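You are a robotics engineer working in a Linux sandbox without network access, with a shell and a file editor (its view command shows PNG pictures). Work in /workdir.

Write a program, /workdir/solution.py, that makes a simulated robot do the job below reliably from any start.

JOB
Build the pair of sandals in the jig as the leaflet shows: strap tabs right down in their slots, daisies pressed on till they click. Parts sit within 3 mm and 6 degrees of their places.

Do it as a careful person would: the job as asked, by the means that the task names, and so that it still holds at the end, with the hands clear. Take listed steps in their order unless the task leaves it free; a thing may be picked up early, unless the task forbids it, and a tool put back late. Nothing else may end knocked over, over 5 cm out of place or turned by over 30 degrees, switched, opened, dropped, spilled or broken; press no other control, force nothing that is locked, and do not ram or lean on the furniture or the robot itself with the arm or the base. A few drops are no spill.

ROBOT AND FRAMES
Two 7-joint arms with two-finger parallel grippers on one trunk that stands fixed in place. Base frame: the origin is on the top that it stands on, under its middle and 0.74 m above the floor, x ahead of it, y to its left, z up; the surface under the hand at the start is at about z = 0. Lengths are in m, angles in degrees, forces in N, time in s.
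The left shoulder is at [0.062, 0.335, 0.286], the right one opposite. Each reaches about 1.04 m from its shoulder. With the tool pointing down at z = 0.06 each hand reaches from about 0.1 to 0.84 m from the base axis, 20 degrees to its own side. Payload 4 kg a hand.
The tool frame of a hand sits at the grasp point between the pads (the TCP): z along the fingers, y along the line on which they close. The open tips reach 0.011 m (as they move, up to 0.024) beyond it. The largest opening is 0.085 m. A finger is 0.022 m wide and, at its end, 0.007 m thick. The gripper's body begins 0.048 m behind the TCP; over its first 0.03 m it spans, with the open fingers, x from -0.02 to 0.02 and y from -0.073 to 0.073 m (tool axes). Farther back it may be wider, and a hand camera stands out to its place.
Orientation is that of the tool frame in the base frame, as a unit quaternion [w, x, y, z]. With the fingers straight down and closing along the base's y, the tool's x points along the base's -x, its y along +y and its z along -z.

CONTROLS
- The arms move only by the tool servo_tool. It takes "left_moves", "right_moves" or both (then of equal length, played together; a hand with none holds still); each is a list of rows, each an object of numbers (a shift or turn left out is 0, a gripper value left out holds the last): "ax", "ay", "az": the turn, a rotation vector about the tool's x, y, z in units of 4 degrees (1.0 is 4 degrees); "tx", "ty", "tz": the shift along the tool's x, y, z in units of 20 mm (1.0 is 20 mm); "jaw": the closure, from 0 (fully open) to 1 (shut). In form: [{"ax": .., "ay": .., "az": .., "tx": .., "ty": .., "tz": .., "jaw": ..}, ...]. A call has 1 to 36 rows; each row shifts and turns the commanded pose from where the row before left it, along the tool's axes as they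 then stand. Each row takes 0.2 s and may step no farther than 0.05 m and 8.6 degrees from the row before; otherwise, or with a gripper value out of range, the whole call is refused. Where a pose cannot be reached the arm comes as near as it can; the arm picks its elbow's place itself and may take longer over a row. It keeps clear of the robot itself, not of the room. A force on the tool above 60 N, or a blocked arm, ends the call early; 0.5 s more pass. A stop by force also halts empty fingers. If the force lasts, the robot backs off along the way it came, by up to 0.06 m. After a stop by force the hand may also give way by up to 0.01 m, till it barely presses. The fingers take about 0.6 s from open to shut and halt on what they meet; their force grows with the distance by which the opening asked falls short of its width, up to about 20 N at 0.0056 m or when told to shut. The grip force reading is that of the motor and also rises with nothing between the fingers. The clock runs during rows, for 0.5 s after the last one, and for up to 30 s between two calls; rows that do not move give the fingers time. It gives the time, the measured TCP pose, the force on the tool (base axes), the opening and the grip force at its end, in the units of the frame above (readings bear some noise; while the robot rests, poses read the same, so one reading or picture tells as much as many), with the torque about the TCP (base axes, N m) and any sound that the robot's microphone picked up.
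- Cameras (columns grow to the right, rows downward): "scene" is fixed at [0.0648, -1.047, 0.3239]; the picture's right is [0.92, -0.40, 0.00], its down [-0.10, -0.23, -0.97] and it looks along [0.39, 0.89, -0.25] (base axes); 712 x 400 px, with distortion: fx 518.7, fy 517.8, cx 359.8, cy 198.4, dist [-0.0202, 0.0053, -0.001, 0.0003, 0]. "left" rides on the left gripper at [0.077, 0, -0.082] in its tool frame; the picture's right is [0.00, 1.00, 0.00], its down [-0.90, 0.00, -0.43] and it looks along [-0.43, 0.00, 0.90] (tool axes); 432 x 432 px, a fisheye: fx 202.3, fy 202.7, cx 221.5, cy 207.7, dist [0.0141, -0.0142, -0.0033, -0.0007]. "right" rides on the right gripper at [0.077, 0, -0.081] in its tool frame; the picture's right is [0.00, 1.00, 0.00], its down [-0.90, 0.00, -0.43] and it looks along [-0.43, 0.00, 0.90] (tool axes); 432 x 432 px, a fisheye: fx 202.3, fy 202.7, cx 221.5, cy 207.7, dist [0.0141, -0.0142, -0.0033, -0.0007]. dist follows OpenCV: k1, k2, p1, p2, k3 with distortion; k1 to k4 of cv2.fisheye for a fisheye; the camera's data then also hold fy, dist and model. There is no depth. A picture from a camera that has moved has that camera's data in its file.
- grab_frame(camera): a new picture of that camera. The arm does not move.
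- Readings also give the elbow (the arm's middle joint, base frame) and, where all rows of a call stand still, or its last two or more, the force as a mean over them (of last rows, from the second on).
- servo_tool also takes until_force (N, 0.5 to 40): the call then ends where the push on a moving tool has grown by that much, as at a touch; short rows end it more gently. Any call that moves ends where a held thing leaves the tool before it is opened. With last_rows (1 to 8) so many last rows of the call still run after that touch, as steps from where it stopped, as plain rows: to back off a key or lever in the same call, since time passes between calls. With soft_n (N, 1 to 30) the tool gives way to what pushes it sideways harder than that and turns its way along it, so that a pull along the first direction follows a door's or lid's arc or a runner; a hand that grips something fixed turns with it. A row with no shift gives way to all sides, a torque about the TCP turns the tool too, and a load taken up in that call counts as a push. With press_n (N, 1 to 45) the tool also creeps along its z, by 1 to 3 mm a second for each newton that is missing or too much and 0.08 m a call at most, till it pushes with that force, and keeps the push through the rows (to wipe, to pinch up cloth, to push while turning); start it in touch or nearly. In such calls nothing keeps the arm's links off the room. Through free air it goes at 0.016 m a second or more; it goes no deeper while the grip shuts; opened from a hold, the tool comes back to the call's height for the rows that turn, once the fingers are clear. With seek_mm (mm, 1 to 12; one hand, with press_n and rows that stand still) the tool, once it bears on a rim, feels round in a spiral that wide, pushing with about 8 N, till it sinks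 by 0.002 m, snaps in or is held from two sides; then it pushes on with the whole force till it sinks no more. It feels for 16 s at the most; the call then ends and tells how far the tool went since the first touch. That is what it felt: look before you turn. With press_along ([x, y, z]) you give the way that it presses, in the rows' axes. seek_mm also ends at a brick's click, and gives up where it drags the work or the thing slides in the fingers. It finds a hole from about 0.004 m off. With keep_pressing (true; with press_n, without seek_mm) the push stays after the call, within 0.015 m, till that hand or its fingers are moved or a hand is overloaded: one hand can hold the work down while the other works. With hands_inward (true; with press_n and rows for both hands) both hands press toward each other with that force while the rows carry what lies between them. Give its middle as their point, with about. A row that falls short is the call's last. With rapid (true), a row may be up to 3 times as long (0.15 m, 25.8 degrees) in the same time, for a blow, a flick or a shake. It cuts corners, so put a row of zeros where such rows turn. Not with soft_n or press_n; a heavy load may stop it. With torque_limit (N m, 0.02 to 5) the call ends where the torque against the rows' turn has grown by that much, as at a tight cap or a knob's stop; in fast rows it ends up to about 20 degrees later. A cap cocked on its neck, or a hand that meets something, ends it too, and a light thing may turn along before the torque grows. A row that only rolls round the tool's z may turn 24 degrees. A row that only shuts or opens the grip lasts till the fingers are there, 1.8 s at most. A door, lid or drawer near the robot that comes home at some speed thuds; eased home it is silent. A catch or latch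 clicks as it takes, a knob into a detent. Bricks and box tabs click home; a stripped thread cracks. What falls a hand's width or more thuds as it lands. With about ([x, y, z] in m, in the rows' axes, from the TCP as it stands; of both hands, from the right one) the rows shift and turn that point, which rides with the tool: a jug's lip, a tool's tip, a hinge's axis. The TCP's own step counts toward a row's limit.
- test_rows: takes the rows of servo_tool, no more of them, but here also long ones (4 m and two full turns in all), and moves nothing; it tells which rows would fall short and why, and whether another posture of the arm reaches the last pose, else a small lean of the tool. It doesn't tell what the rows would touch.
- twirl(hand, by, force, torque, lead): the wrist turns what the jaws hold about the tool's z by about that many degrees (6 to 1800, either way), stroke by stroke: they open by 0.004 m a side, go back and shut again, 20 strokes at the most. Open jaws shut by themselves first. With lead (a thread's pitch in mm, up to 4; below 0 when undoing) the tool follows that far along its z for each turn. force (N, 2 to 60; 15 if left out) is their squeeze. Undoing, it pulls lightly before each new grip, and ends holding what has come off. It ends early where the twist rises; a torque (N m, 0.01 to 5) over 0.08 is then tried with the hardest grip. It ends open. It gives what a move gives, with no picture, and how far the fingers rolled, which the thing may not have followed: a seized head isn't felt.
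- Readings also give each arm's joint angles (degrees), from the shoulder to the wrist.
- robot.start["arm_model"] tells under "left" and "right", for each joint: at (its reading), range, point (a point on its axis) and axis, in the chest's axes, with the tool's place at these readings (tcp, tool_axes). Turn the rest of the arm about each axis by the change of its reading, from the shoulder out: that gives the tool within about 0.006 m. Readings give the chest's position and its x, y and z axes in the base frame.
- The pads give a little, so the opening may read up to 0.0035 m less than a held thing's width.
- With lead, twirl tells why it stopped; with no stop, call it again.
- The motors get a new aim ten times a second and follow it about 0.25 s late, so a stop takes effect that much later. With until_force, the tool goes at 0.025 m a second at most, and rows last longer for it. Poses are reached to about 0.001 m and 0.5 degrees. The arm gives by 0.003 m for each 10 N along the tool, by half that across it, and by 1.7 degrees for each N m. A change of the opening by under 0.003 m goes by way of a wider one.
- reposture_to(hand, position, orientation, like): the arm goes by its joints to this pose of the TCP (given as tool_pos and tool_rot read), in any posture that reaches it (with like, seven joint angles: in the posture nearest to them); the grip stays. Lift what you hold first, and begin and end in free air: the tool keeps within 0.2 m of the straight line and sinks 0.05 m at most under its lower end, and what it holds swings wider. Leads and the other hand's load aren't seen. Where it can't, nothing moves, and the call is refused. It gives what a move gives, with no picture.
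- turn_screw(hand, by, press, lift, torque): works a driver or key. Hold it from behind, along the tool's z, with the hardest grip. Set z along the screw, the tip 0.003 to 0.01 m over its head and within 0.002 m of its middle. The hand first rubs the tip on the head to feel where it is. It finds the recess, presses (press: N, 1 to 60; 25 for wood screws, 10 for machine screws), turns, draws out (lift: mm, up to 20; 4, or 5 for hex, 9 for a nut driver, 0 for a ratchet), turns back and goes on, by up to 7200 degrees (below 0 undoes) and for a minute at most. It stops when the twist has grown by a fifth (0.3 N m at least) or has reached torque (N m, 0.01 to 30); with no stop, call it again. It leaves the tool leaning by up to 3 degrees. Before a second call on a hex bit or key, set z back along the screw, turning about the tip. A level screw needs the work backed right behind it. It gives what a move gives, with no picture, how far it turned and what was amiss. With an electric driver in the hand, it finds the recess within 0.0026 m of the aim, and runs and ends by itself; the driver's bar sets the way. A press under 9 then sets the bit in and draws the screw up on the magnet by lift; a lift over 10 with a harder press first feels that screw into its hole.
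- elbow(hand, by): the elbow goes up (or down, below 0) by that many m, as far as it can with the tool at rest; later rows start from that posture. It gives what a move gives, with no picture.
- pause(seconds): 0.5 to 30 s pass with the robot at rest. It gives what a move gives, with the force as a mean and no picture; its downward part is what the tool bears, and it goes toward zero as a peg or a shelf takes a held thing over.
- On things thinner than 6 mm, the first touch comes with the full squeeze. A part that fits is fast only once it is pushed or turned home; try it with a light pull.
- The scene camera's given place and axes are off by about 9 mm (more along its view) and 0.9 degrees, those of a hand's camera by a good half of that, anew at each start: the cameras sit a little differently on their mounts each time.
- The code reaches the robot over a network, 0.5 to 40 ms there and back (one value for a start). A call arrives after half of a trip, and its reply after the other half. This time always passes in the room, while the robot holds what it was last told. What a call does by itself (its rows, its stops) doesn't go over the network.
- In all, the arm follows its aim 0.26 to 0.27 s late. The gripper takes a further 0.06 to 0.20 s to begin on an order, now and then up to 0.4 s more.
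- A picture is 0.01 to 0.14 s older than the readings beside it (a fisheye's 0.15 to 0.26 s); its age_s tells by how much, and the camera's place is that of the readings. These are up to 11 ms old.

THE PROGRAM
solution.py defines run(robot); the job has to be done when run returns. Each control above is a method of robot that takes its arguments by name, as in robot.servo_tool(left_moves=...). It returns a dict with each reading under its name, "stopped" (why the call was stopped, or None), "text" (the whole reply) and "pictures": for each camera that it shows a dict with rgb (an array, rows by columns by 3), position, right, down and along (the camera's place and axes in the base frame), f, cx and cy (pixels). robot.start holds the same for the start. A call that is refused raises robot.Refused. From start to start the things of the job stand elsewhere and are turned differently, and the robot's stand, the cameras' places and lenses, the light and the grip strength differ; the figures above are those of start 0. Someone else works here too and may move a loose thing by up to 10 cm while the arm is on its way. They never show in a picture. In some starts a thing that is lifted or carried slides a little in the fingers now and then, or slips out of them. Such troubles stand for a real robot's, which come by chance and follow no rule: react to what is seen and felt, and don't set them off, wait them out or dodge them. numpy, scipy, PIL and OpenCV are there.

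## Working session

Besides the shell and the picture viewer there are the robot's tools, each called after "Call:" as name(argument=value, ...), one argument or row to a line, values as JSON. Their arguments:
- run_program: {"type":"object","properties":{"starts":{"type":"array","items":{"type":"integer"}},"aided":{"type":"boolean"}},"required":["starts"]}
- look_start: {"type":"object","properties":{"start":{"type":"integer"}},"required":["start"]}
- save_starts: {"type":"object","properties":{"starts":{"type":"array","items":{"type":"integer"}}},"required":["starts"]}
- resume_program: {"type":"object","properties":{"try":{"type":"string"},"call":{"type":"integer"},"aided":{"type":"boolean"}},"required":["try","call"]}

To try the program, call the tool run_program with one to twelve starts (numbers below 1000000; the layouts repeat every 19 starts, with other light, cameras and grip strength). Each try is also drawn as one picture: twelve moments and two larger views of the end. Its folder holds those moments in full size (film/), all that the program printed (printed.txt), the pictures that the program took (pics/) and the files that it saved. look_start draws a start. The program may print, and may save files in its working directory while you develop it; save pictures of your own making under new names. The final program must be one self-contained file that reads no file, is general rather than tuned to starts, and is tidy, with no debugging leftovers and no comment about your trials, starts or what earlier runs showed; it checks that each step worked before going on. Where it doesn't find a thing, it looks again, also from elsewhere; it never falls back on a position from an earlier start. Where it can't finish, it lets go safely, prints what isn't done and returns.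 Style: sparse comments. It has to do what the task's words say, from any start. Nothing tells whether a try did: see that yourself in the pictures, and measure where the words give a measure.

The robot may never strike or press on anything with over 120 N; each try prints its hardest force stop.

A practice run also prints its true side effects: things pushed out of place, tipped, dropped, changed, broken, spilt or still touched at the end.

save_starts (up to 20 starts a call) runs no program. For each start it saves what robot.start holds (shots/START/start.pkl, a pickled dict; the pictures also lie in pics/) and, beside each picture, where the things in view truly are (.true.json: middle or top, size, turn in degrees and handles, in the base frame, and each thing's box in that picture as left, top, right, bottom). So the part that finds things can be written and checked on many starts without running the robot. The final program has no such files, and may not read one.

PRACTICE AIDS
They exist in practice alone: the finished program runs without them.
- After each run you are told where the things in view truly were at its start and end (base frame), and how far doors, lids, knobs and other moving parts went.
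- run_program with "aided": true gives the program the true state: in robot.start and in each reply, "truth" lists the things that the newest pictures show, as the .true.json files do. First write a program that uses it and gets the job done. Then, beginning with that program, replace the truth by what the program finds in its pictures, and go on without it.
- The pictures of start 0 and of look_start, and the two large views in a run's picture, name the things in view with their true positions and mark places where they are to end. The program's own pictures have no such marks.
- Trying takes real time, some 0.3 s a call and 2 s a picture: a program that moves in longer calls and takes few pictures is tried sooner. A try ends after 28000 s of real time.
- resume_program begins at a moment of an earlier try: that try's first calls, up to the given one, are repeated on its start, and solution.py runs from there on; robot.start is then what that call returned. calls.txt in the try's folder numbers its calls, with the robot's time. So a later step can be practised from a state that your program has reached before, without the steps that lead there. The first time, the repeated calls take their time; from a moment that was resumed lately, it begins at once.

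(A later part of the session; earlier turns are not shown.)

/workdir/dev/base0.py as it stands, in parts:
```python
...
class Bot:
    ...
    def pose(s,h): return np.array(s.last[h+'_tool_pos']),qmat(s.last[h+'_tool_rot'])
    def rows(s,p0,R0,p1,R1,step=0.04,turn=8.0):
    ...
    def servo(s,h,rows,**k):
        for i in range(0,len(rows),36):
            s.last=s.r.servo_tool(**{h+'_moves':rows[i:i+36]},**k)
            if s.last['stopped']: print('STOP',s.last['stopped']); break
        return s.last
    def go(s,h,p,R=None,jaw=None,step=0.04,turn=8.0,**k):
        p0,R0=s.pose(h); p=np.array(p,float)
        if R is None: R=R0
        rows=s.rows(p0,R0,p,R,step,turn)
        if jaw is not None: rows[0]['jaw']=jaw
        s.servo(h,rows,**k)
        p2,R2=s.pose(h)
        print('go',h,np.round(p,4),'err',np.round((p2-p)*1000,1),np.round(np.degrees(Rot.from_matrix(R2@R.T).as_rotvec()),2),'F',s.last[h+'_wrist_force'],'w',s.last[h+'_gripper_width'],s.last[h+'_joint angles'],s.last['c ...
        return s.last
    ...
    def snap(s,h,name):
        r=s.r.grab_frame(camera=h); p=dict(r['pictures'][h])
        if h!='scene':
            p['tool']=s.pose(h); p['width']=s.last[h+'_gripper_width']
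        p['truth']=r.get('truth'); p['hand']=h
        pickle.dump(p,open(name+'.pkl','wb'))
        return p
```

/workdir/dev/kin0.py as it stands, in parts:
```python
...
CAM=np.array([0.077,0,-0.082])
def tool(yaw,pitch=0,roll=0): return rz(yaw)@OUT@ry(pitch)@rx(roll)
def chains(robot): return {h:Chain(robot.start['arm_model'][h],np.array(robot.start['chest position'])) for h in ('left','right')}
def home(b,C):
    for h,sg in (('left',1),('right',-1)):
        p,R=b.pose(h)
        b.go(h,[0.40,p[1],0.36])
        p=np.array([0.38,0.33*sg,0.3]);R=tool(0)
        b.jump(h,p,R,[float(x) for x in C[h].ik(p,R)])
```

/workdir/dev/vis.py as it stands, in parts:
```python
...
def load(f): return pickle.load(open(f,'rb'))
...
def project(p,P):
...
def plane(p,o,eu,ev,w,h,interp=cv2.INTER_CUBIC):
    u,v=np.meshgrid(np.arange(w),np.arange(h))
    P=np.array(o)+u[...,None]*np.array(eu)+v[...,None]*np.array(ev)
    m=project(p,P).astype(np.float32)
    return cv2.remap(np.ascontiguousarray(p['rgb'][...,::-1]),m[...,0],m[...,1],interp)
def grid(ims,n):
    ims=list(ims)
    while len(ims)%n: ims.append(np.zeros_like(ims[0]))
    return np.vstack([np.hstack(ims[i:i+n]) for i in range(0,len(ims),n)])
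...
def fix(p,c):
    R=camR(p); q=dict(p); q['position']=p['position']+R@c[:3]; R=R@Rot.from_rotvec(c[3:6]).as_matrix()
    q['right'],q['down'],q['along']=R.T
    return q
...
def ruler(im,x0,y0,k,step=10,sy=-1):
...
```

View /workdir/v/a.png

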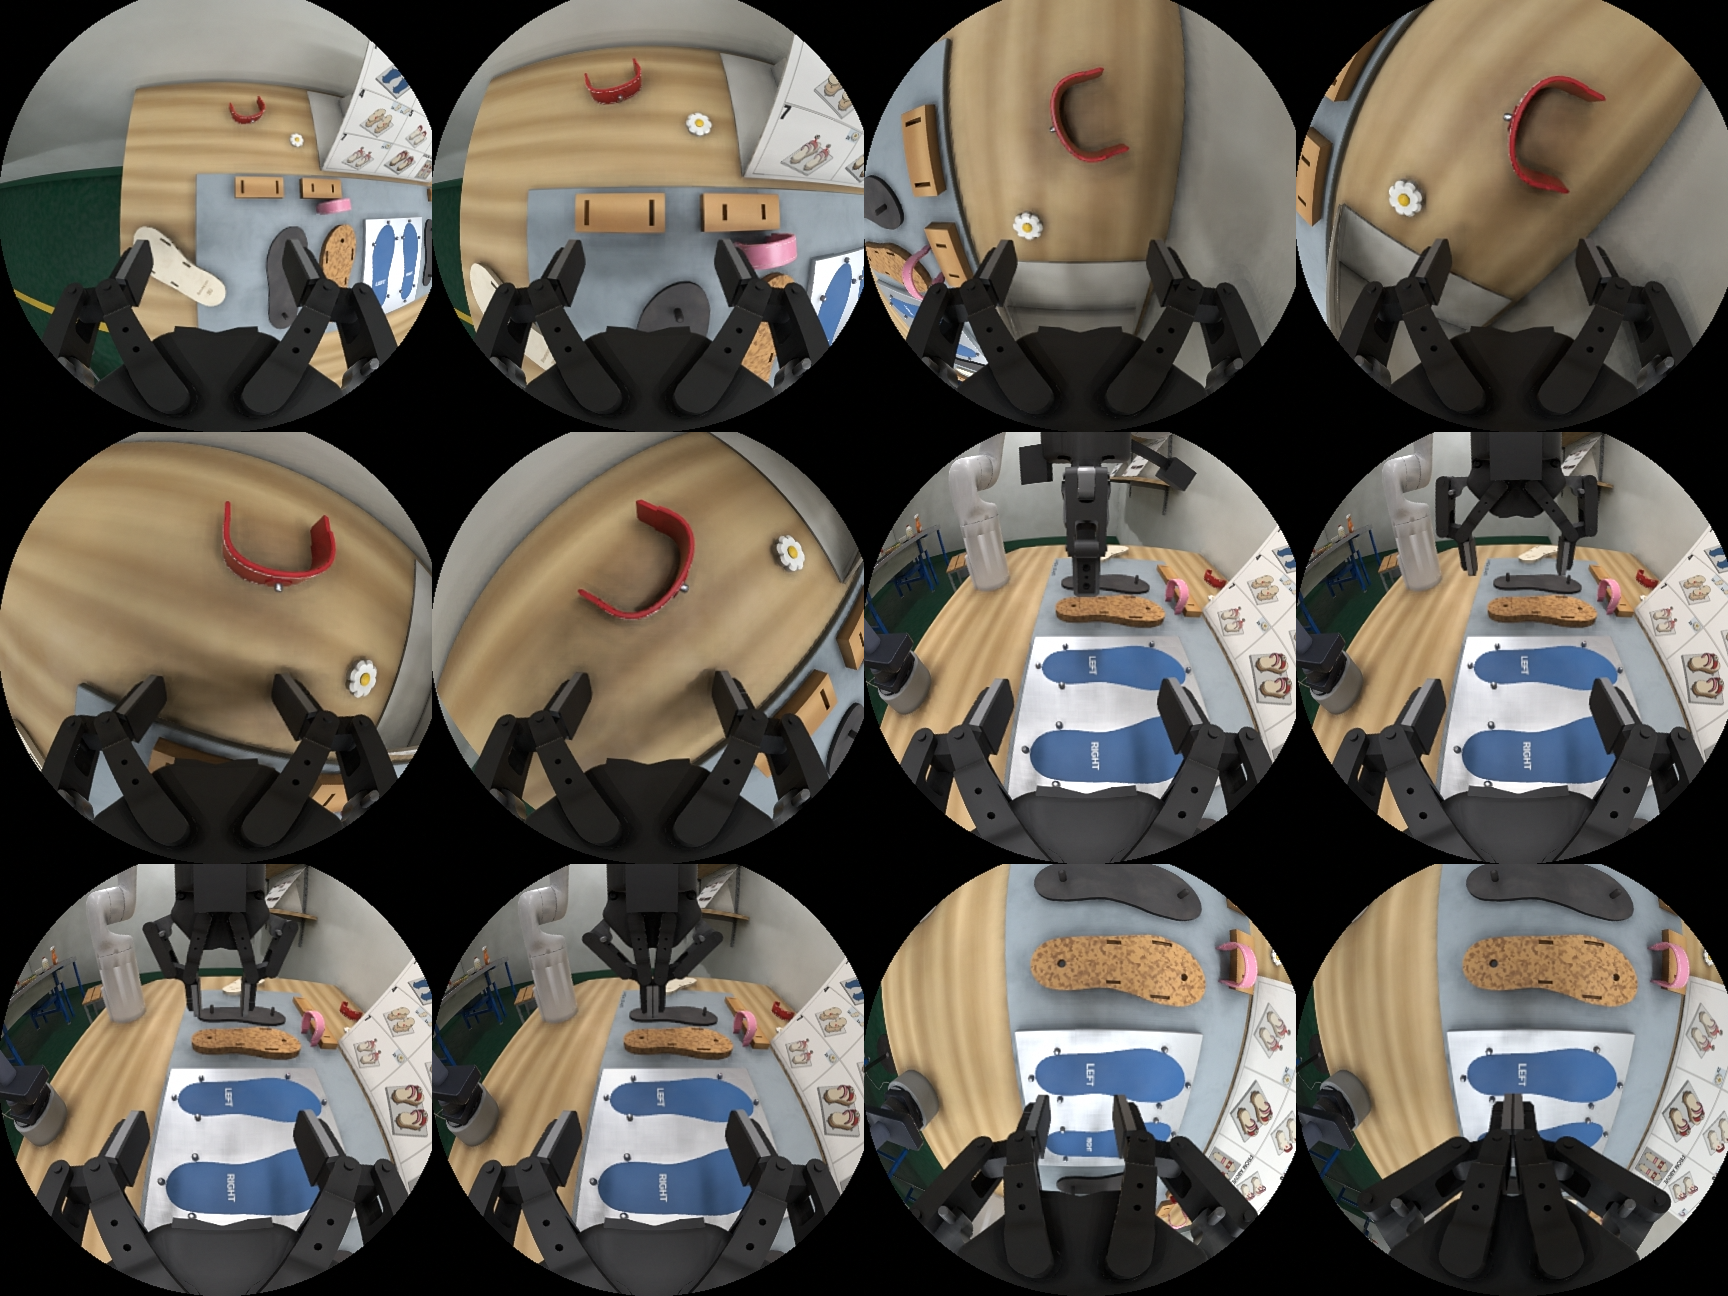

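```bash
cd /workdir; cat > dev/cal1.py <<'E'
import sys;sys.path.insert(0,'/workdir/dev')
from vis import *
from scipy.optimize import least_squares
from scipy.interpolate import CubicSpline
from scipy import ndimage as ndi
np.set_printoptions(precision=2,suppress=True,linewidth=160)
def spl(K,n=240):
    c=CubicSpline(np.arange(len(K)+1),np.vstack([K,K[:1]]),bc_type='periodic'); t=np.arange(n)*len(K)/n
    T=c(t,1);T/=np.linalg.norm(T,axis=1)[:,None]; return c(t),np.stack([T[:,1],-T[:,0]],1)
def blue(p):
    a=p['rgb'].astype(float); return (a[...,2]-a[...,0])/(a[...,2]+a[...,0]+20)
def calib(V,x0,gam=1.0):
    K=load('/workdir/dev/cal0.pkl')['K']; Q,n0=spl(K); Q=np.vstack([Q,Q*[1,-1]]); n0=np.vstack([n0,n0*[1,-1]])
    def model(x):
        R=Rot.from_rotvec([0,0,x[3]]).as_matrix()
        return np.c_[Q,np.zeros(len(Q))]@R.T+x[:3],np.c_[n0,np.zeros(len(Q))]@R.T
    cam=lambda x,p: x[4:11] if p['hand']=='right' else x[11:]
    x=np.r_[x0,np.zeros(14)]
    for it,rad in enumerate([14,8,4,2.5,2.5]):
        W,n=model(x); obs=[]
        for p in V:
            q=fix(p,cam(x,p)); uv=project(q,W); T=project(q,W+np.cross([0,0,1],n)*1e-4)-uv
            nn=np.stack([T[:,1],-T[:,0]],1); nn/=np.linalg.norm(nn,axis=1)[:,None]
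            nn*=np.sign(((project(q,W+n*1e-4)-uv)*nn).sum(1))[:,None]
            t=np.arange(-rad-3,rad+3.01,0.25); S=(uv[:,None]+nn[:,None]*t[:,None]).astype(np.float32)
            prof=cv2.remap(255*(p['rgb'].astype(np.float32)/255)**gam,S[...,0],S[...,1],cv2.INTER_CUBIC)
            bl=cv2.remap(blue(p).astype(np.float32),S[...,0],S[...,1],cv2.INTER_LINEAR)
            g=ndi.gaussian_filter1d(prof[...,:2].mean(-1),3,axis=1,order=1)
            g2=g*(np.roll(bl,10,1)>0.15); g2[:,:12]=0;g2[:,-12:]=0
            k=g2.argmax(1).clip(1,len(t)-2); i=np.arange(len(k)); a,b,c=g[i,k-1],g[i,k],g[i,k+1]
            off=t[k]+0.25*(0.5*(a-c)/(a-2*b+c-1e-9)).clip(-1,1)
            ok=(g2[i,k]>3)&(np.hypot(*(uv-[221.5,207.7]).T)<205)
            obs.append((ok,(uv+nn*off[:,None])[ok],nn[ok]))
        def res(x,only=None):
            W,n=model(x)
            return np.concatenate([((project(fix(p,cam(x,p)),W[ok])-e)*nn).sum(1)+cam(x,p)[6]*100 for i,(p,(ok,e,nn)) in enumerate(zip(V,obs)) if only in(None,i)])
        x=least_squares(res,x,loss='cauchy' if it>1 else 'soft_l1',f_scale=0.3,x_scale=1e-3,max_nfev=12).x
    print(x[:4]*1000); print(x[4:].reshape(2,-1)*1000)
    for i in range(len(V)):
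        r=least_squares(lambda d:res(x+np.r_[d,np.zeros(14)],i),np.zeros(4),loss='cauchy',f_scale=0.3,x_scale=1e-3)
        print(i,r.x*1000,'mad %.2f -> %.2f'%(np.median(abs(res(x,i))),np.median(abs(r.fun))))
    return dict(right=x[4:10],left=x[11:17],jig=x[:4])
if __name__=='__main__':
    V=[load(f'runs/004_start0/jig_{h}{i}.pkl') for h in('right','left') for i in range(8)]
    calib(V,[0.289,-0.11,0.021,0],2.2)
    V=[load(f'runs/005_start4/jig_{h}{i}.pkl') for h in('right','left') for i in range(4)]
    pickle.dump(calib(V,[0.339,-0.01,0.021,0],2.2),open('dev/cal5.pkl','wb'))
E
python3 dev/cal1.py
```

```text
[ 289.   -109.91   21.27    0.41]
[[-4.63  5.72 -6.62 11.86 -1.68  2.62 -0.42]
 [-2.53  1.49 -3.29 -9.94  6.61  5.09 -0.34]]
0 [-0.13  0.08 -0.18  0.49] mad 0.12 -> 0.13
1 [-0.04  0.11 -0.35  2.74] mad 0.18 -> 0.13
2 [0.11 0.23 0.1  2.43] mad 0.29 -> 0.10
3 [-0.35 -0.08 -0.2   1.74] mad 0.17 -> 0.10
4 [-0.71  0.11  0.25  2.5 ] mad 0.29 -> 0.11
5 [-0.4  -0.06  0.15  2.71] mad 0.17 -> 0.10
6 [-0.48  0.23 -0.01  0.8 ] mad 0.23 -> 0.11
7 [-0.2  -0.03  0.09  0.54] mad 0.13 -> 0.11
8 [ 0.19 -0.08 -0.01 -0.98] mad 0.08 -> 0.07
9 [ 0.06 -0.   -0.04 -2.  ] mad 0.10 -> 0.11
10 [ 0.06 -0.31 -0.37 -1.55] mad 0.36 -> 0.13
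11 [ 0.14 -0.11  0.25 -1.6 ] mad 0.19 -> 0.09
12 [ 0.57 -0.11  0.06 -2.12] mad 0.21 -> 0.13
13 [ 0.91 -0.05 -0.25 -1.99] mad 0.30 -> 0.11
14 [ 0.61  0.11  0.15 -0.91] mad 0.16 -> 0.09
15 [0.18 0.02 0.21 0.26] mad 0.08 -> 0.06
[339.09  -9.6   20.71   1.14]
[[-0.72  0.94  8.02  4.46  9.29  2.73 -1.37]
 [ 1.5   2.34 -7.33  1.75 11.41  3.08 -0.48]]
0 [-0.27  0.18 -0.27  0.87] mad 0.14 -> 0.11
1 [-0.08  0.14 -0.26  0.89] mad 0.30 -> 0.23
2 [-0.71 -0.05  0.55 -0.08] mad 0.27 -> 0.13
3 [-0.71 -0.11 -0.23  1.72] mad 0.22 -> 0.14
4 [ 0.54  0.03 -0.06 -0.39] mad 0.13 -> 0.09
5 [ 0.24 -0.09 -0.17 -1.36] mad 0.16 -> 0.10
6 [ 0.32 -0.05 -0.01 -1.11] mad 0.17 -> 0.16
7 [ 0.38 -0.04  0.43 -0.02] mad 0.15 -> 0.10
```

```bash
cd /workdir; cat > /tmp/a.py <<'E'
import sys;sys.path.insert(0,'dev')
from cal1 import *
out={}
for run,n,x0 in (('004_start0',8,[0.289,-0.11,0.021,0]),('005_start4',4,[0.339,-0.01,0.021,0])):
  for h in ('right','left'):
    V=[load(f'runs/{run}/jig_{h}{i}.pkl') for i in range(n)]
    out[run,h]=calib(V,x0,2.2)[h]
    print([ (np.round((V[i]['tool'][1].T@(V[i]['position']-V[i]['tool'][0]))*1000,1)) for i in range(4)])
pickle.dump(out,open('dev/cals.pkl','wb'))
E
python3 /tmp/a.py | grep -v '0.    0.    0.    0. '
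```

```text
[ 288.62 -109.63   21.29    1.58]
[[-4.77  5.22 -6.66  9.68 -2.46  3.24 -0.26]
0 [-0.05  0.09 -0.15 -1.65] mad 0.13 -> 0.12
1 [ 0.03 -0.16 -0.41  0.75] mad 0.14 -> 0.13
2 [ 0.22  0.01 -0.07  0.51] mad 0.12 -> 0.10
3 [-0.04 -0.05 -0.25 -0.21] mad 0.14 -> 0.10
4 [-0.1  -0.04  0.17  0.32] mad 0.12 -> 0.10
5 [ 0.14 -0.07  0.16  0.68] mad 0.12 -> 0.10
6 [-0.15  0.24 -0.03 -1.25] mad 0.21 -> 0.10
7 [ 0.05 -0.01  0.22 -0.33] mad 0.14 -> 0.11
[array([ 76.8,  -0. , -81.9]), array([ 77.3,  -0.5, -81.6]), array([ 77.2,  -0. , -81.8]), array([ 77.1,  -0.5, -81.7])]
[ 289.38 -110.18   21.1    -0.35]
[[36640.2  61218.56 14243.06 -4525.25 -7648.22  7622.   -2112.26]
 [   -2.17     1.41    -3.33    -9.17     5.87     3.83    -0.33]]
0 [-0.   -0.12 -0.03  0.62] mad 0.09 -> 0.07
1 [-0.    0.21  0.   -0.5 ] mad 0.16 -> 0.10
2 [-0.08 -0.04 -0.17 -0.18] mad 0.12 -> 0.11
3 [-0.13 -0.14  0.3  -0.03] mad 0.21 -> 0.09
4 [-0.05  0.04  0.1  -0.36] mad 0.13 -> 0.11
5 [ 0.29 -0.01 -0.07 -0.12] mad 0.15 -> 0.10
6 [0.21 0.1  0.01 0.2 ] mad 0.12 -> 0.09
7 [-0.1  -0.05  0.05  1.19] mad 0.08 -> 0.06
[array([ 77.5,  -0. , -81.3]), array([ 77.3,   0.3, -81. ]), array([ 76.9,   0.4, -81.1]), array([ 77.4,   0.3, -81.2])]
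[338.39  -9.57  21.42   4.14]
[[-0.35  0.7   7.46  1.81  7.63 -0.97 -0.87]
0 [-0.23  0.11 -0.36  0.29] mad 0.14 -> 0.11
1 [ 0.39 -0.06 -0.4   0.61] mad 0.24 -> 0.18
2 [-0.12 -0.04  0.31 -0.23] mad 0.14 -> 0.11
3 [-0.05 -0.01 -0.11  0.21] mad 0.13 -> 0.12
[array([ 76.9,  -0.7, -82. ]), array([ 77.6,  -0. , -82. ]), array([ 76.6,   0.1, -82. ]), array([ 76.7,  -0.2, -82. ])]
[339.44  -9.76  20.73   1.32]
[[ -2950.71 243221.81 -33099.79  28601.73 -13812.14  17675.48   5770.25]
 [     1.81      2.43     -7.36      2.54     10.69      1.43     -0.56]]
0 [ 0.38  0.03 -0.14  0.63] mad 0.12 -> 0.09
1 [-0.03 -0.   -0.1  -0.37] mad 0.10 -> 0.10
2 [-0.11  0.01  0.02 -0.07] mad 0.15 -> 0.14
3 [ 0.04 -0.04  0.23  0.52] mad 0.12 -> 0.11
[array([ 77.5,  -0.6, -81.2]), array([ 77.3,   0.2, -81.5]), array([ 76.8,  -0.7, -81.3]), array([ 77.2,  -0.3, -81.4])]
```

```bash
cd /workdir; cat >> dev/vis.py <<'E'
def lr(run,n):
    C=load('/workdir/dev/cals.pkl'); p=load(f'/workdir/runs/{run}/{n}.pkl'); return fix(p,C[run,p['hand']])
def l4(n): return lr('004_start0',n)
def l5(n): return lr('005_start4',n)
def rz(a): return Rot.from_euler('z',a,degrees=True).as_matrix()
def sheet(p,o,eu,ev,u0,u1,v0,v1,k,step=10,gain=1):
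    eu=np.array(eu,float);ev=np.array(ev,float)
    im=plane(p,np.array(o)+(eu*u0+ev*v1)*1e-3,eu*1e-3/k,-ev*1e-3/k,int((u1-u0)*k),int((v1-v0)*k))
    return ruler((im*float(gain)).clip(0,255).astype(np.uint8),u0,v1,k,step)
E
cat > /tmp/a.py <<'E'
import sys;sys.path.insert(0,'dev')
from vis import *
R=rz(110); a=[sheet(l4(n),[0.525,-0.489,0.02],R[:,0],-R[:,1],-36,36,-36,36,8,5,1.2) for n in('lying0','lying1','lying2')]
R=rz(-71); a+=[sheet(l5(n),[0.66,0.342,0.028],R[:,0],-R[:,1],-36,36,-36,36,8,5,1.2) for n in('lying0','lying1','lying3')]
cv2.imwrite('v/a.png',grid(a,3))
E
python3 /tmp/a.py
```

```text
(no output)
```

View /workdir/v/a.png

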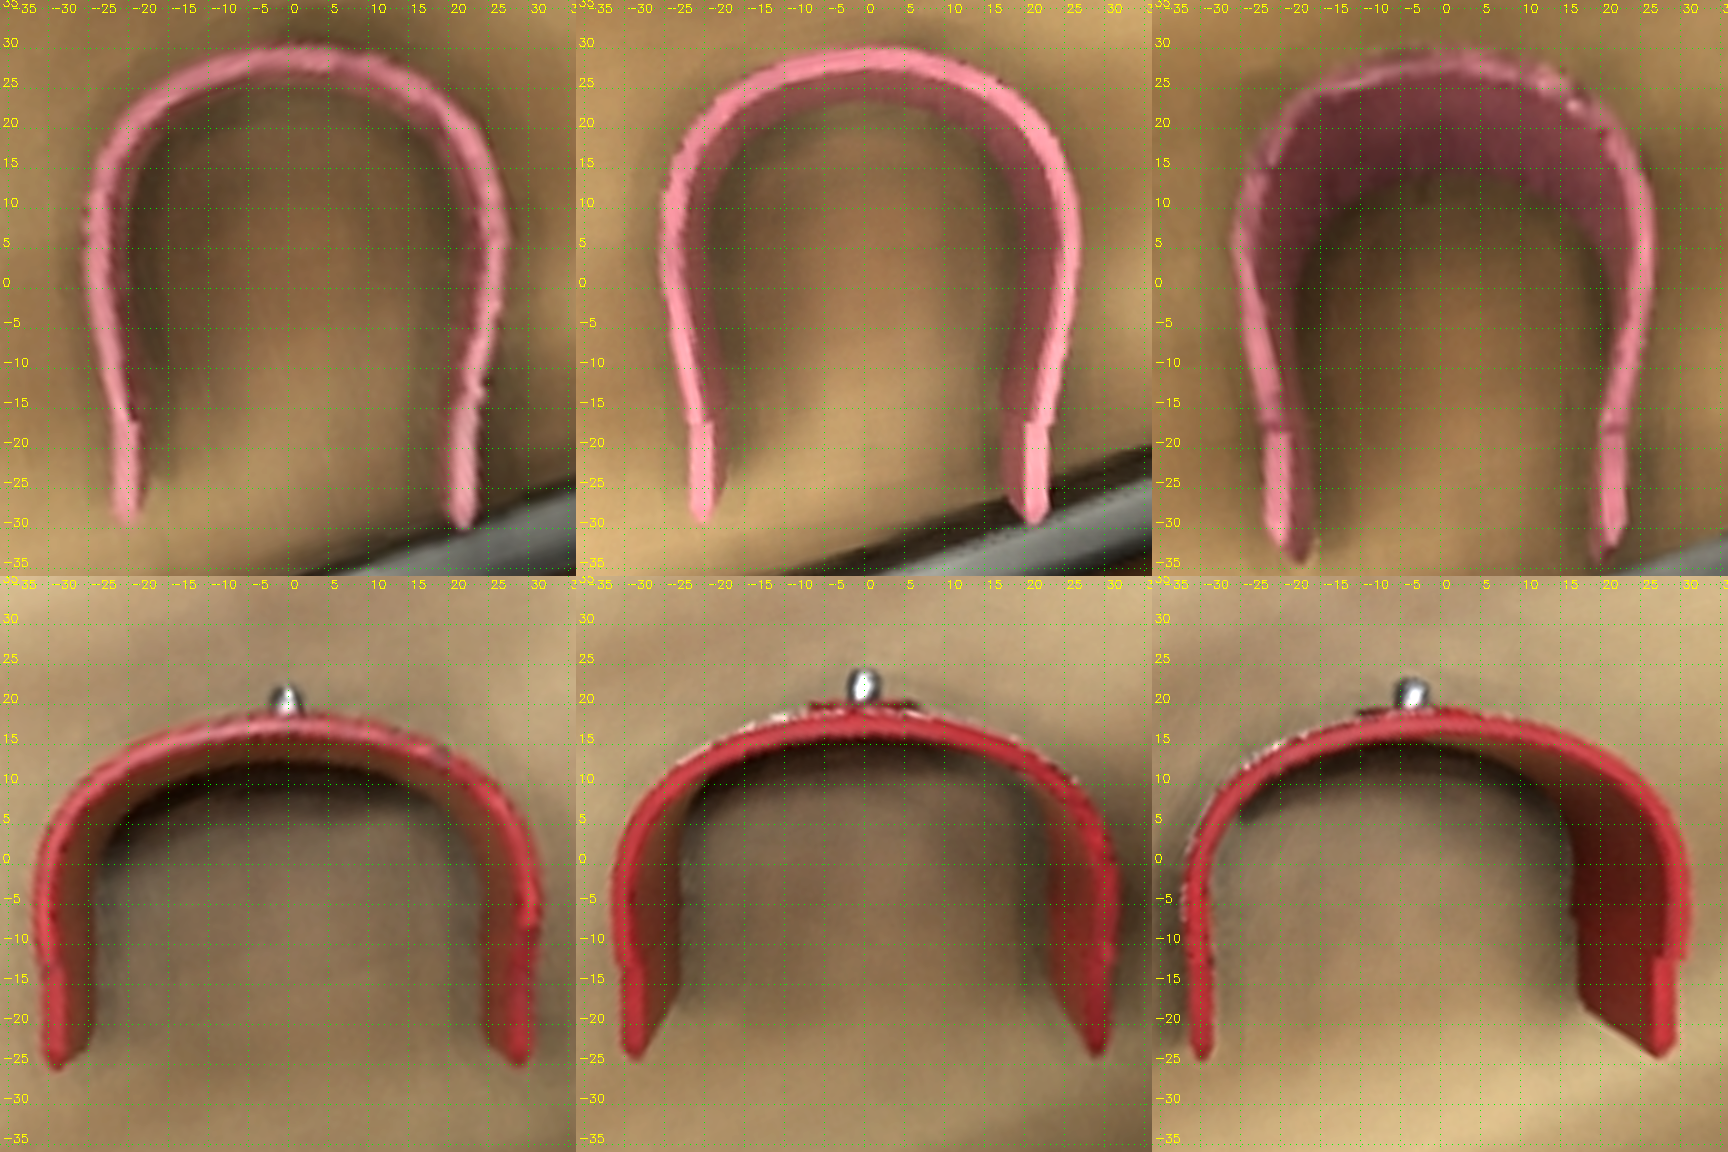

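```bash
cd /workdir; cat > /tmp/a.py <<'E'
import sys;sys.path.insert(0,'dev')
from vis import *
a=[sheet(l5('g_side'),[0.3008,0.08,0.15],[1,0,0],[0,0,1],-80,120,-30,150,2.8,20,2)]
a+=[sheet(l5(n),[0.2996,0.079,0.1503],[1,0,0],[0,0,1],-100,100,-30,150,2.8,20,2) for n in ('g_back0','g_back0.25','g_back0.5','g_back1')]
p=load('shots/13/start.pkl'); 
p=load('shots/1/start.pkl'); s=p['pictures']['scene']
a+=[sheet(s,p['right_tool_pos'],[-1,0,0],[0,0,1],-200,200,-60,300,1.4,40,1)]
cv2.imwrite('v/a.png',grid(a,3))
a=[sheet(l5('wall0'),[0,0,0],[1,0,0],[0,1,0],400,850,120,620,1.5,50),sheet(l5('wall1'),[0,0,0.025],[1,0,0],[0,1,0],440,665,150,400,3,10)]
cv2.imwrite('v/b.png',grid(a,2))
E
python3 /tmp/a.py
```

```text
(no output)
```

View /workdir/v/a.png

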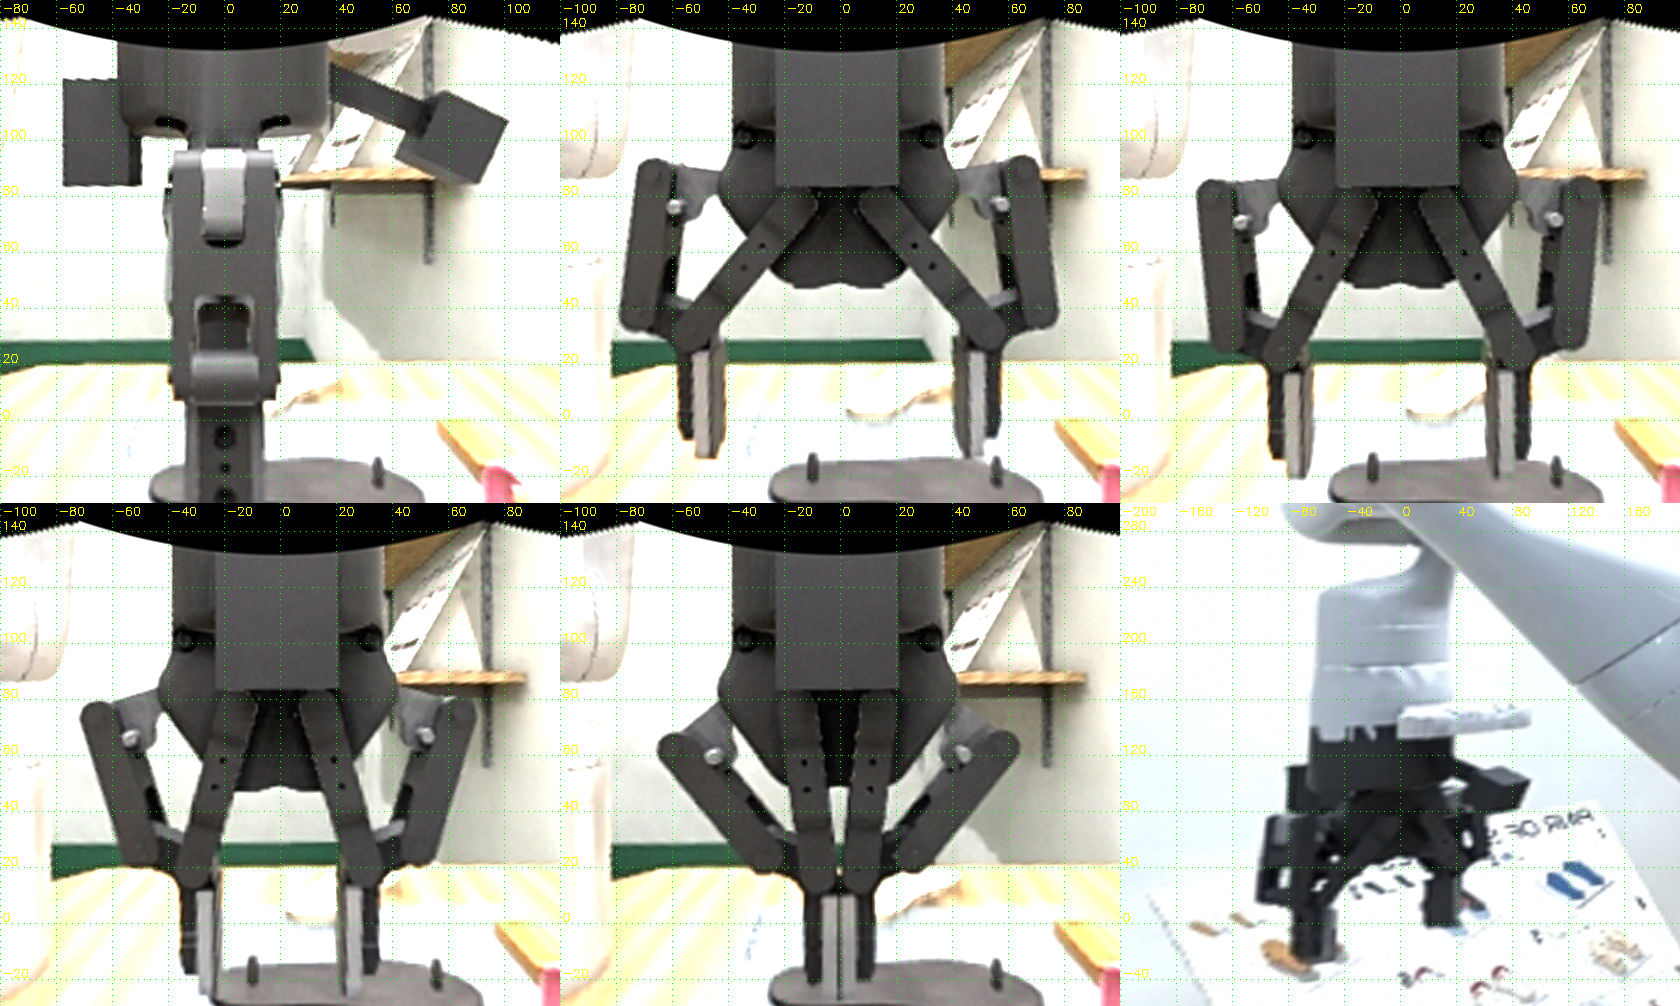

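View /workdir/v/b.png

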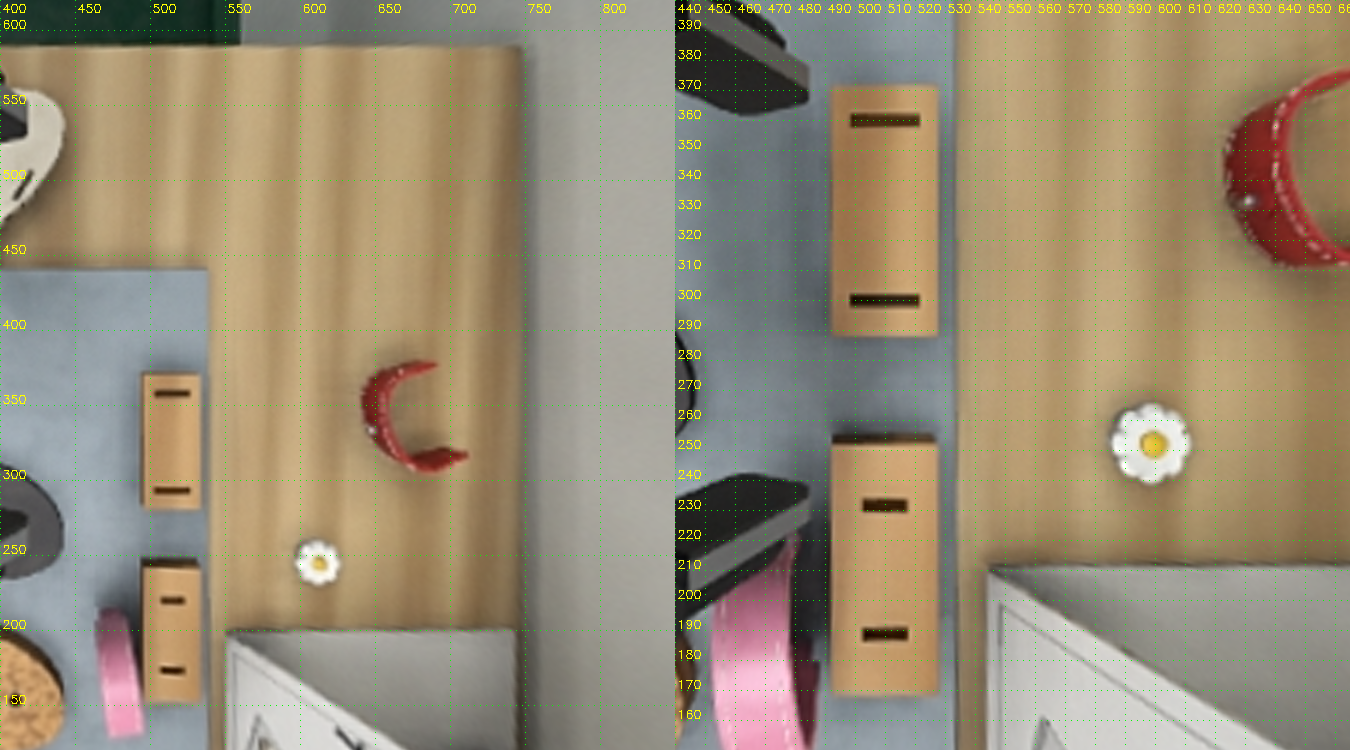

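```bash
cd /workdir
cat > dev/e3.py <<'E'
def run(robot):
    b=Bot(robot); C=chains(robot); home(b,C)
    h='right'
    def st(t):
        print('ST',t,np.round((np.array(b.last[h+'_tool_pos'])-[0.55,-0.52,0])*1000,1),b.last[h+'_wrist_force'],b.last[h+'_gripper_width'],b.last['clock'],b.last['stopped'])
    b.go(h,[0.55,-0.52,0.06],tool(0)); b.last=robot.pause(seconds=0.5); st('0')
    for mm in (0.02,0.1,0.3):
        for i in range(6): b.servo(h,[{'tz':mm/20*(-1)**i}]); st(f'{mm} mm')
    for i in range(6): b.servo(h,[{'tz':0.01*(-1)**i}]*10); st(f'10 x 0.2 mm')
    for i in range(6): b.servo(h,[{'tz':0.1*(-1)**i}],until_force=5); st(f'2 mm guarded')
    for j in (0,0.25,0.67,1):
        b.go(h,[0.55,-0.52,0.035],tool(0),jaw=j); b.last=robot.pause(seconds=0.5); st('above')
        b.servo(h,[{}]*5,press_n=4); st('press'); 
        if j==0: print([l for l in b.last['text'].split('\n') if not l.startswith(('left','right_','chest'))])
    b.go(h,[0.55,-0.52,0.035],tool(0)); st('above')
    b.servo(h,[{'tz':0.1}]*12,until_force=4); st('guard')
    b.servo(h,[{}]*3); st('still')
    b.servo(h,[{}]*8,press_n=20); st('press20'); 
    b.servo(h,[{}]*3); st('still')
    b.servo(h,[{'tz':-0.5}]*1); st('up 10')
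    print(robot.test_rows(right_moves=[{'tx':-20}]))
E
cat dev/base0.py dev/kin0.py dev/e3.py > solution.py
cat > /tmp/a.py <<'E'
import sys;sys.path.insert(0,'dev')
from vis import *
p=l5('wall0'); im=plane(p,[0.6,1.3,-0.74],[0.005,0,0],[0,0.01,0],70,10).mean(0)
for i in range(20,50,2): print(round(0.6+i*0.005,3),im[i].round(),end='; ')
E
python3 /tmp/a.py
```

```text
0.7 [30. 41. 14.]; 0.71 [28. 38. 13.]; 0.72 [26. 36. 13.]; 0.73 [23. 33. 10.]; 0.74 [33. 44. 19.]; 0.75 [44. 56. 28.]; 0.76 [44. 57. 28.]; 0.77 [42. 55. 28.]; 0.78 [45. 56. 32.]; 0.79 [51. 58. 42.]; 0.8 [122. 126. 118.]; 0.81 [122. 125. 120.]; 0.82 [121. 125. 119.]; 0.83 [122. 126. 120.]; 0.84 [122. 126. 121.]; 
```

Call:
run_program(
  starts=[4],
)

```text
start 4: the program ran to its end; ended at 78 s after 55 calls; force stops 0; side effects: none; picture: runs/006_start4/film.png
truly, at the start (base frame, m): sandal jig middle [0.336, -0.01, 0.019], turned -90.0 degrees; left rubber sole middle [0.344, 0.279, 0.023], turned -90.0 degrees; left cork platform middle [0.344, 0.174, 0.017], turned -90.0 degrees; left footbed middle [0.37, 0.474, 0.011], turned -32.0 degrees; toe strap middle [0.66, 0.342, 0.014], turned -71.0 degrees; instep strap middle [0.474, 0.197, 0.04], turned -82.0 degrees; right rubber sole middle [0.344, -0.194, 0.023], turned -90.0 degrees; right cork platform middle [0.257, -0.439, 0.017], turned -117.0 degrees; right footbed middle [0.344, -0.299, 0.014], turned -90.0 degrees; toe strap middle [0.509, -0.23, 0.037], turned -90.0 degrees; instep strap middle [0.567, -0.409, 0.031], turned -164.0 degrees; daisy middle [0.608, 0.247, 0.005], turned 0.0 degrees; daisy middle [0.407, -0.387, 0.014], turned -68.0 degrees; sandal leaflet middle [0.644, -0.01, 0.133],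 turned -90.0 degrees; sandal board middle [0.374, -0.01, 0.013], turned -90.0 degrees
truly, at the end (base frame, m): sandal jig middle [0.336, -0.01, 0.019], turned -90.0 degrees; left rubber sole middle [0.344, 0.279, 0.023], turned -90.0 degrees; left cork platform middle [0.344, 0.174, 0.017], turned -90.0 degrees; left footbed middle [0.37, 0.474, 0.011], turned -32.0 degrees; toe strap middle [0.66, 0.342, 0.014], turned -71.0 degrees; instep strap middle [0.474, 0.197, 0.04], turned -82.0 degrees; right rubber sole middle [0.344, -0.194, 0.023], turned -90.0 degrees; right cork platform middle [0.257, -0.439, 0.017], turned -117.0 degrees; right footbed middle [0.344, -0.299, 0.014], turned -90.0 degrees; toe strap middle [0.509, -0.23, 0.037], turned -90.0 degrees; instep strap middle [0.567, -0.409, 0.031], turned -164.0 degrees; daisy middle [0.608, 0.247, 0.005], turned 0.0 degrees; daisy middle [0.407, -0.387, 0.014], turned -68.0 degrees
5] err [-0.7  0.3 -0.4] [0.11 0.11 0.11] F [-0.3, 0.7, -0.5] w 0.085 [-19.2, 47.1, 3.7, 89.4, -4.0, 43.8, 24.7] 55.8
ST above [-0.3  0.1 34.4] [0.8, -0.3, -0.3] 0.085 56.8 None
ST press [-0.2  0.5 26.1] [-0.6, 0.6, 0.3] 0.085 58.4 None
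['clock: 58.4', "right joints allow a turn about the tool's z of: [240.0, -200.0]"]
go right [ 0.55  -0.52   0.035] err [-0.3 -0.6 -0.6] [ 0.11  0.11 -0.34] F [0.4, -0.1, -0.1] w 0.064 [-19.2, 47.2, 3.7, 89.2, -4.1, 43.8, 24.4] 59.6
ST above [-0.4 -0.6 34.3] [-0.3, 0.3, -0.5] 0.064 60.6 None
ST press [-0.4 -0.3 25.8] [0.2, 0.2, 0.1] 0.064 62.1 None
go right [ 0.55  -0.52   0.035] err [0.1 0.4 0.1] [-0.34 -0.11  0.23] F [0.4, -0.2, -0.5] w 0.028 [-18.8, 47.0, 3.9, 89.5, -3.7, 43.4, 24.4] 63.4
ST above [ 0.1  0.4 35. ] [0.2, -0.8, 0.4] 0.028 64.4 None
ST press [ 0.1  0.3 27.3] [0.6, -0.5, 0.4] 0.028 65.9 None
go right [ 0.55  -0.52   0.035] err [ 0.4 -0.6  0.2] [0.23 0.23 0.23] F [-1.3, -1.2, 0.2] w 0.0002 [-19.3, 47.3, 3.6, 88.9, -3.9, 44.2, 24.7] 67.2
ST above [ 0.3 -0.6 35.2] [0.1, -1.6, 0.0] 0.0002 68.2 None
ST press [ 0.2 -0.3 26.5] [0.0, -0.4, 0.1] 0.0002 69.7 None
go right [ 0.55  -0.52   0.035] err [0.6 0.4 0. ] [-0.23  0.   -0.34] F [-0.3, -0.1, -0.2] w 0.0002 [-18.8, 47.1, 3.9, 89.4, -3.8, 43.6, 23.9] 70.4
ST above [ 0.6  0.4 35. ] [-0.3, -0.1, -0.2] 0.0002 70.4 None
STOP stopped in row 9 (right hand): the force on the tool changed by as much as was asked; the commanded pose now lies on the row's line, as far along as the tool got
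ST guard [-0.1  0.1 24. ] [0.0, 0.1, 1.1] 0.0002 72.7 stopped in row 9 (right hand): the force on the tool changed by as much as was asked; the commanded pose now lies on the row's line, as far along as the tool got
ST still [ 0.1  0.  24. ] [-0.2, -0.5, 0.3] 0.0002 73.8 None
ST press20 [ 0.1  0.  23.9] [-6.8, 3.5, 20.1] 0.0002 75.9 None
ST still [ 0.1  0.  23.9] [-7.0, 2.7, 19.4] 0.0002 77.0 None
ST up 10 [-0.1  0.  24. ] [-1.3, 0.9, 3.1] 0.0002 77.7 None
{'stopped': None, 'text': 'right hand would fall short: row 1 (row 1: joint 4 at its end (1 is at the shoulder); short by 0.04 m and 0.0 degrees; no clear posture reaches the last pose from here; it does with the tool turned by [15.0, 0.0, 0.0] degrees about the base axes)', 'right hand would fall short': 'row 1 (row 1: joint 4 at its end (1 is at the shoulder); short by 0.04 m and 0.0 degrees; no clear posture reaches the last pose from here; it does with the tool turned by [15.0, 0.0, 0.0] degrees about the base axes)', 'pictures': {}}
```

```bash
cd /workdir; grep -E "^ST" runs/006*/printed.txt | head -32 | cut -d'[' -f1-2
```

```text
ST 0 [ 0.6  0.3 60.2] 
ST 0.02 mm [ 0.5  0.3 60.1] 
ST 0.02 mm [ 0.5  0.3 60.1] 
ST 0.02 mm [ 0.5  0.3 60.1] 
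ST 0.02 mm [ 0.5  0.3 60.1] 
ST 0.02 mm [ 0.5  0.3 60.1] 
ST 0.02 mm [ 0.5  0.3 60.1] 
ST 0.1 mm [ 0.5  0.3 60.1] 
ST 0.1 mm [ 0.5  0.3 60.1] 
ST 0.1 mm [-0.4 -0.1 59.2] 
ST 0.1 mm [-0.4 -0.1 59.2] 
ST 0.1 mm [-0.4 -0.1 60.2] 
ST 0.1 mm [-0.5 -0.1 60. ] 
ST 0.3 mm [-0.5 -0.1 60. ] 
ST 0.3 mm [-0.1 -0.3 59.8] 
ST 0.3 mm [-0.1 -0.3 59.9] 
ST 0.3 mm [-0.2 -0.3 59.8] 
ST 0.3 mm [-0.2 -0.3 59.8] 
ST 0.3 mm [-0.2 -0.3 59.8] 
ST 10 x 0.2 mm [-0.2 -0.2 57.6] 
ST 10 x 0.2 mm [-0.1 -0.1 59.6] 
ST 10 x 0.2 mm [-0.1 -0.1 57.5] 
ST 10 x 0.2 mm [ 0.  -0.1 59.7] 
ST 10 x 0.2 mm [-0.3  0.  57.4] 
ST 10 x 0.2 mm [ 0.1  0.1 59.5] 
ST 2 mm guarded [-0.1  0.  57.2] 
ST 2 mm guarded [-0.2 -0.1 59.9] 
ST 2 mm guarded [-0.5  0.3 58. ] 
ST 2 mm guarded [-0.3  0.1 60.4] 
ST 2 mm guarded [-0.3  0.1 57.5] 
ST 2 mm guarded [-0.1  0.  59.8] 
ST above [-0.3  0.1 34.4] 
```

```bash
cd /workdir
cat > /tmp/a.py <<'E'
import sys,glob,os;sys.path.insert(0,'dev')
from vis import *
last={}
names=[f'jig_right{i}' for i in range(8)]+[f'rsole{i}' for i in range(7)]+[f'rcork{i}' for i in range(7)]+[f'lying{i}' for i in range(4)]+[f'jig_left{i}' for i in range(8)]+[f'lbed{i}' for i in range(7)]+[f'toe{i}' for i in range(6)]+[f'inst{i}' for i in range(3)]
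for n in names:
    f=f'runs/004_start0/{n}.pkl'
    if not os.path.exists(f): continue
    p=load(f); T=p['truth']; T=T['things'] if isinstance(T,dict) else T
    for t in T:
        k=t['name'],t['centre'][1]>0
        if k in last and np.abs(np.subtract(last[k][0],t['centre'])).max()>0.003: print(n,k,last[k],t['centre'],p['tool'][0])
        last[k]=t['centre'],n,p['tool'][0]
E
python3 /tmp/a.py
cat > dev/e4.py <<'E'
def run(robot):
    b=Bot(robot); C=chains(robot)
    pickle.dump(robot.start,open('start.pkl','wb'))
    T=robot.start['truth']; T=T['things'] if isinstance(T,dict) else T
    j=np.array([t['centre'] for t in T if t['name']=='sandal jig'][0])
    home(b,C)
    def view(h,name,c,yaw,pitch=0,roll=0):
        R=tool(yaw,pitch,roll); p=np.array(c)-R@CAM
        p0,R0=b.pose(h)
        b.servo(h,b.rows(p0,R0,p,R,0.045,8.4)+[{}]*2); b.snap(h,name)
        print(name,b.last[h+'_joint angles'],file=log)
    log=open('j.txt','w')
    for h,sg in (('left',1),('right',-1)):
        az=np.degrees(np.arctan2(j[1]-0.33*sg,j[0]-0.06))
        for i,(d,z,yaw,pi) in enumerate([(0.04,0.17,-75*sg,0),(0.11,0.19,0,-20),(0.04,0.16,85*sg,0),(0.08,0.38,40*sg,0)]):
            view(h,f'jig_{h}{i}',j*[1,1,0]+rz(az+yaw)@[d,0,z],az+yaw,pi)
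        view(h,f'sur_{h}0',[0.56,j[1]+sg*0.38,0.37],0)
        view(h,f'sur_{h}1',[0.35,j[1]+sg*0.36,0.37],0)
        if h=='left': b.go(h,[0.3,0.4,0.3])
    log.close()
E
sed -i "s/^        print('go'/        if np.linalg.norm(p2-p)>0.006: print('go'/; /print('jump'/d" dev/base0.py
cat dev/base0.py dev/kin0.py dev/e4.py > solution.py
```

```text
rsole3 ('right rubber sole', False) ([0.294, -0.294, 0.023], 'rsole2', array([ 0.3603, -0.332 ,  0.0519])) [0.264, -0.29, 0.023] [ 0.3164 -0.3134  0.0452]
inst0 ('sandal leaflet', False) ([0.594, -0.11, 0.133], 'toe5', array([0.5234, 0.2927, 0.0635])) [0.599, -0.112, 0.133] [0.5258 0.0868 0.1197]
inst1 ('instep strap', True) ([0.541, 0.153, 0.031], 'inst0', array([0.5258, 0.0868, 0.1197])) [0.566, 0.218, 0.031] [0.5455 0.1733 0.0657]
inst1 ('sandal leaflet', False) ([0.599, -0.112, 0.133], 'inst0', array([0.5258, 0.0868, 0.1197])) [0.547, -0.065, 0.144] [0.5455 0.1733 0.0657]
```

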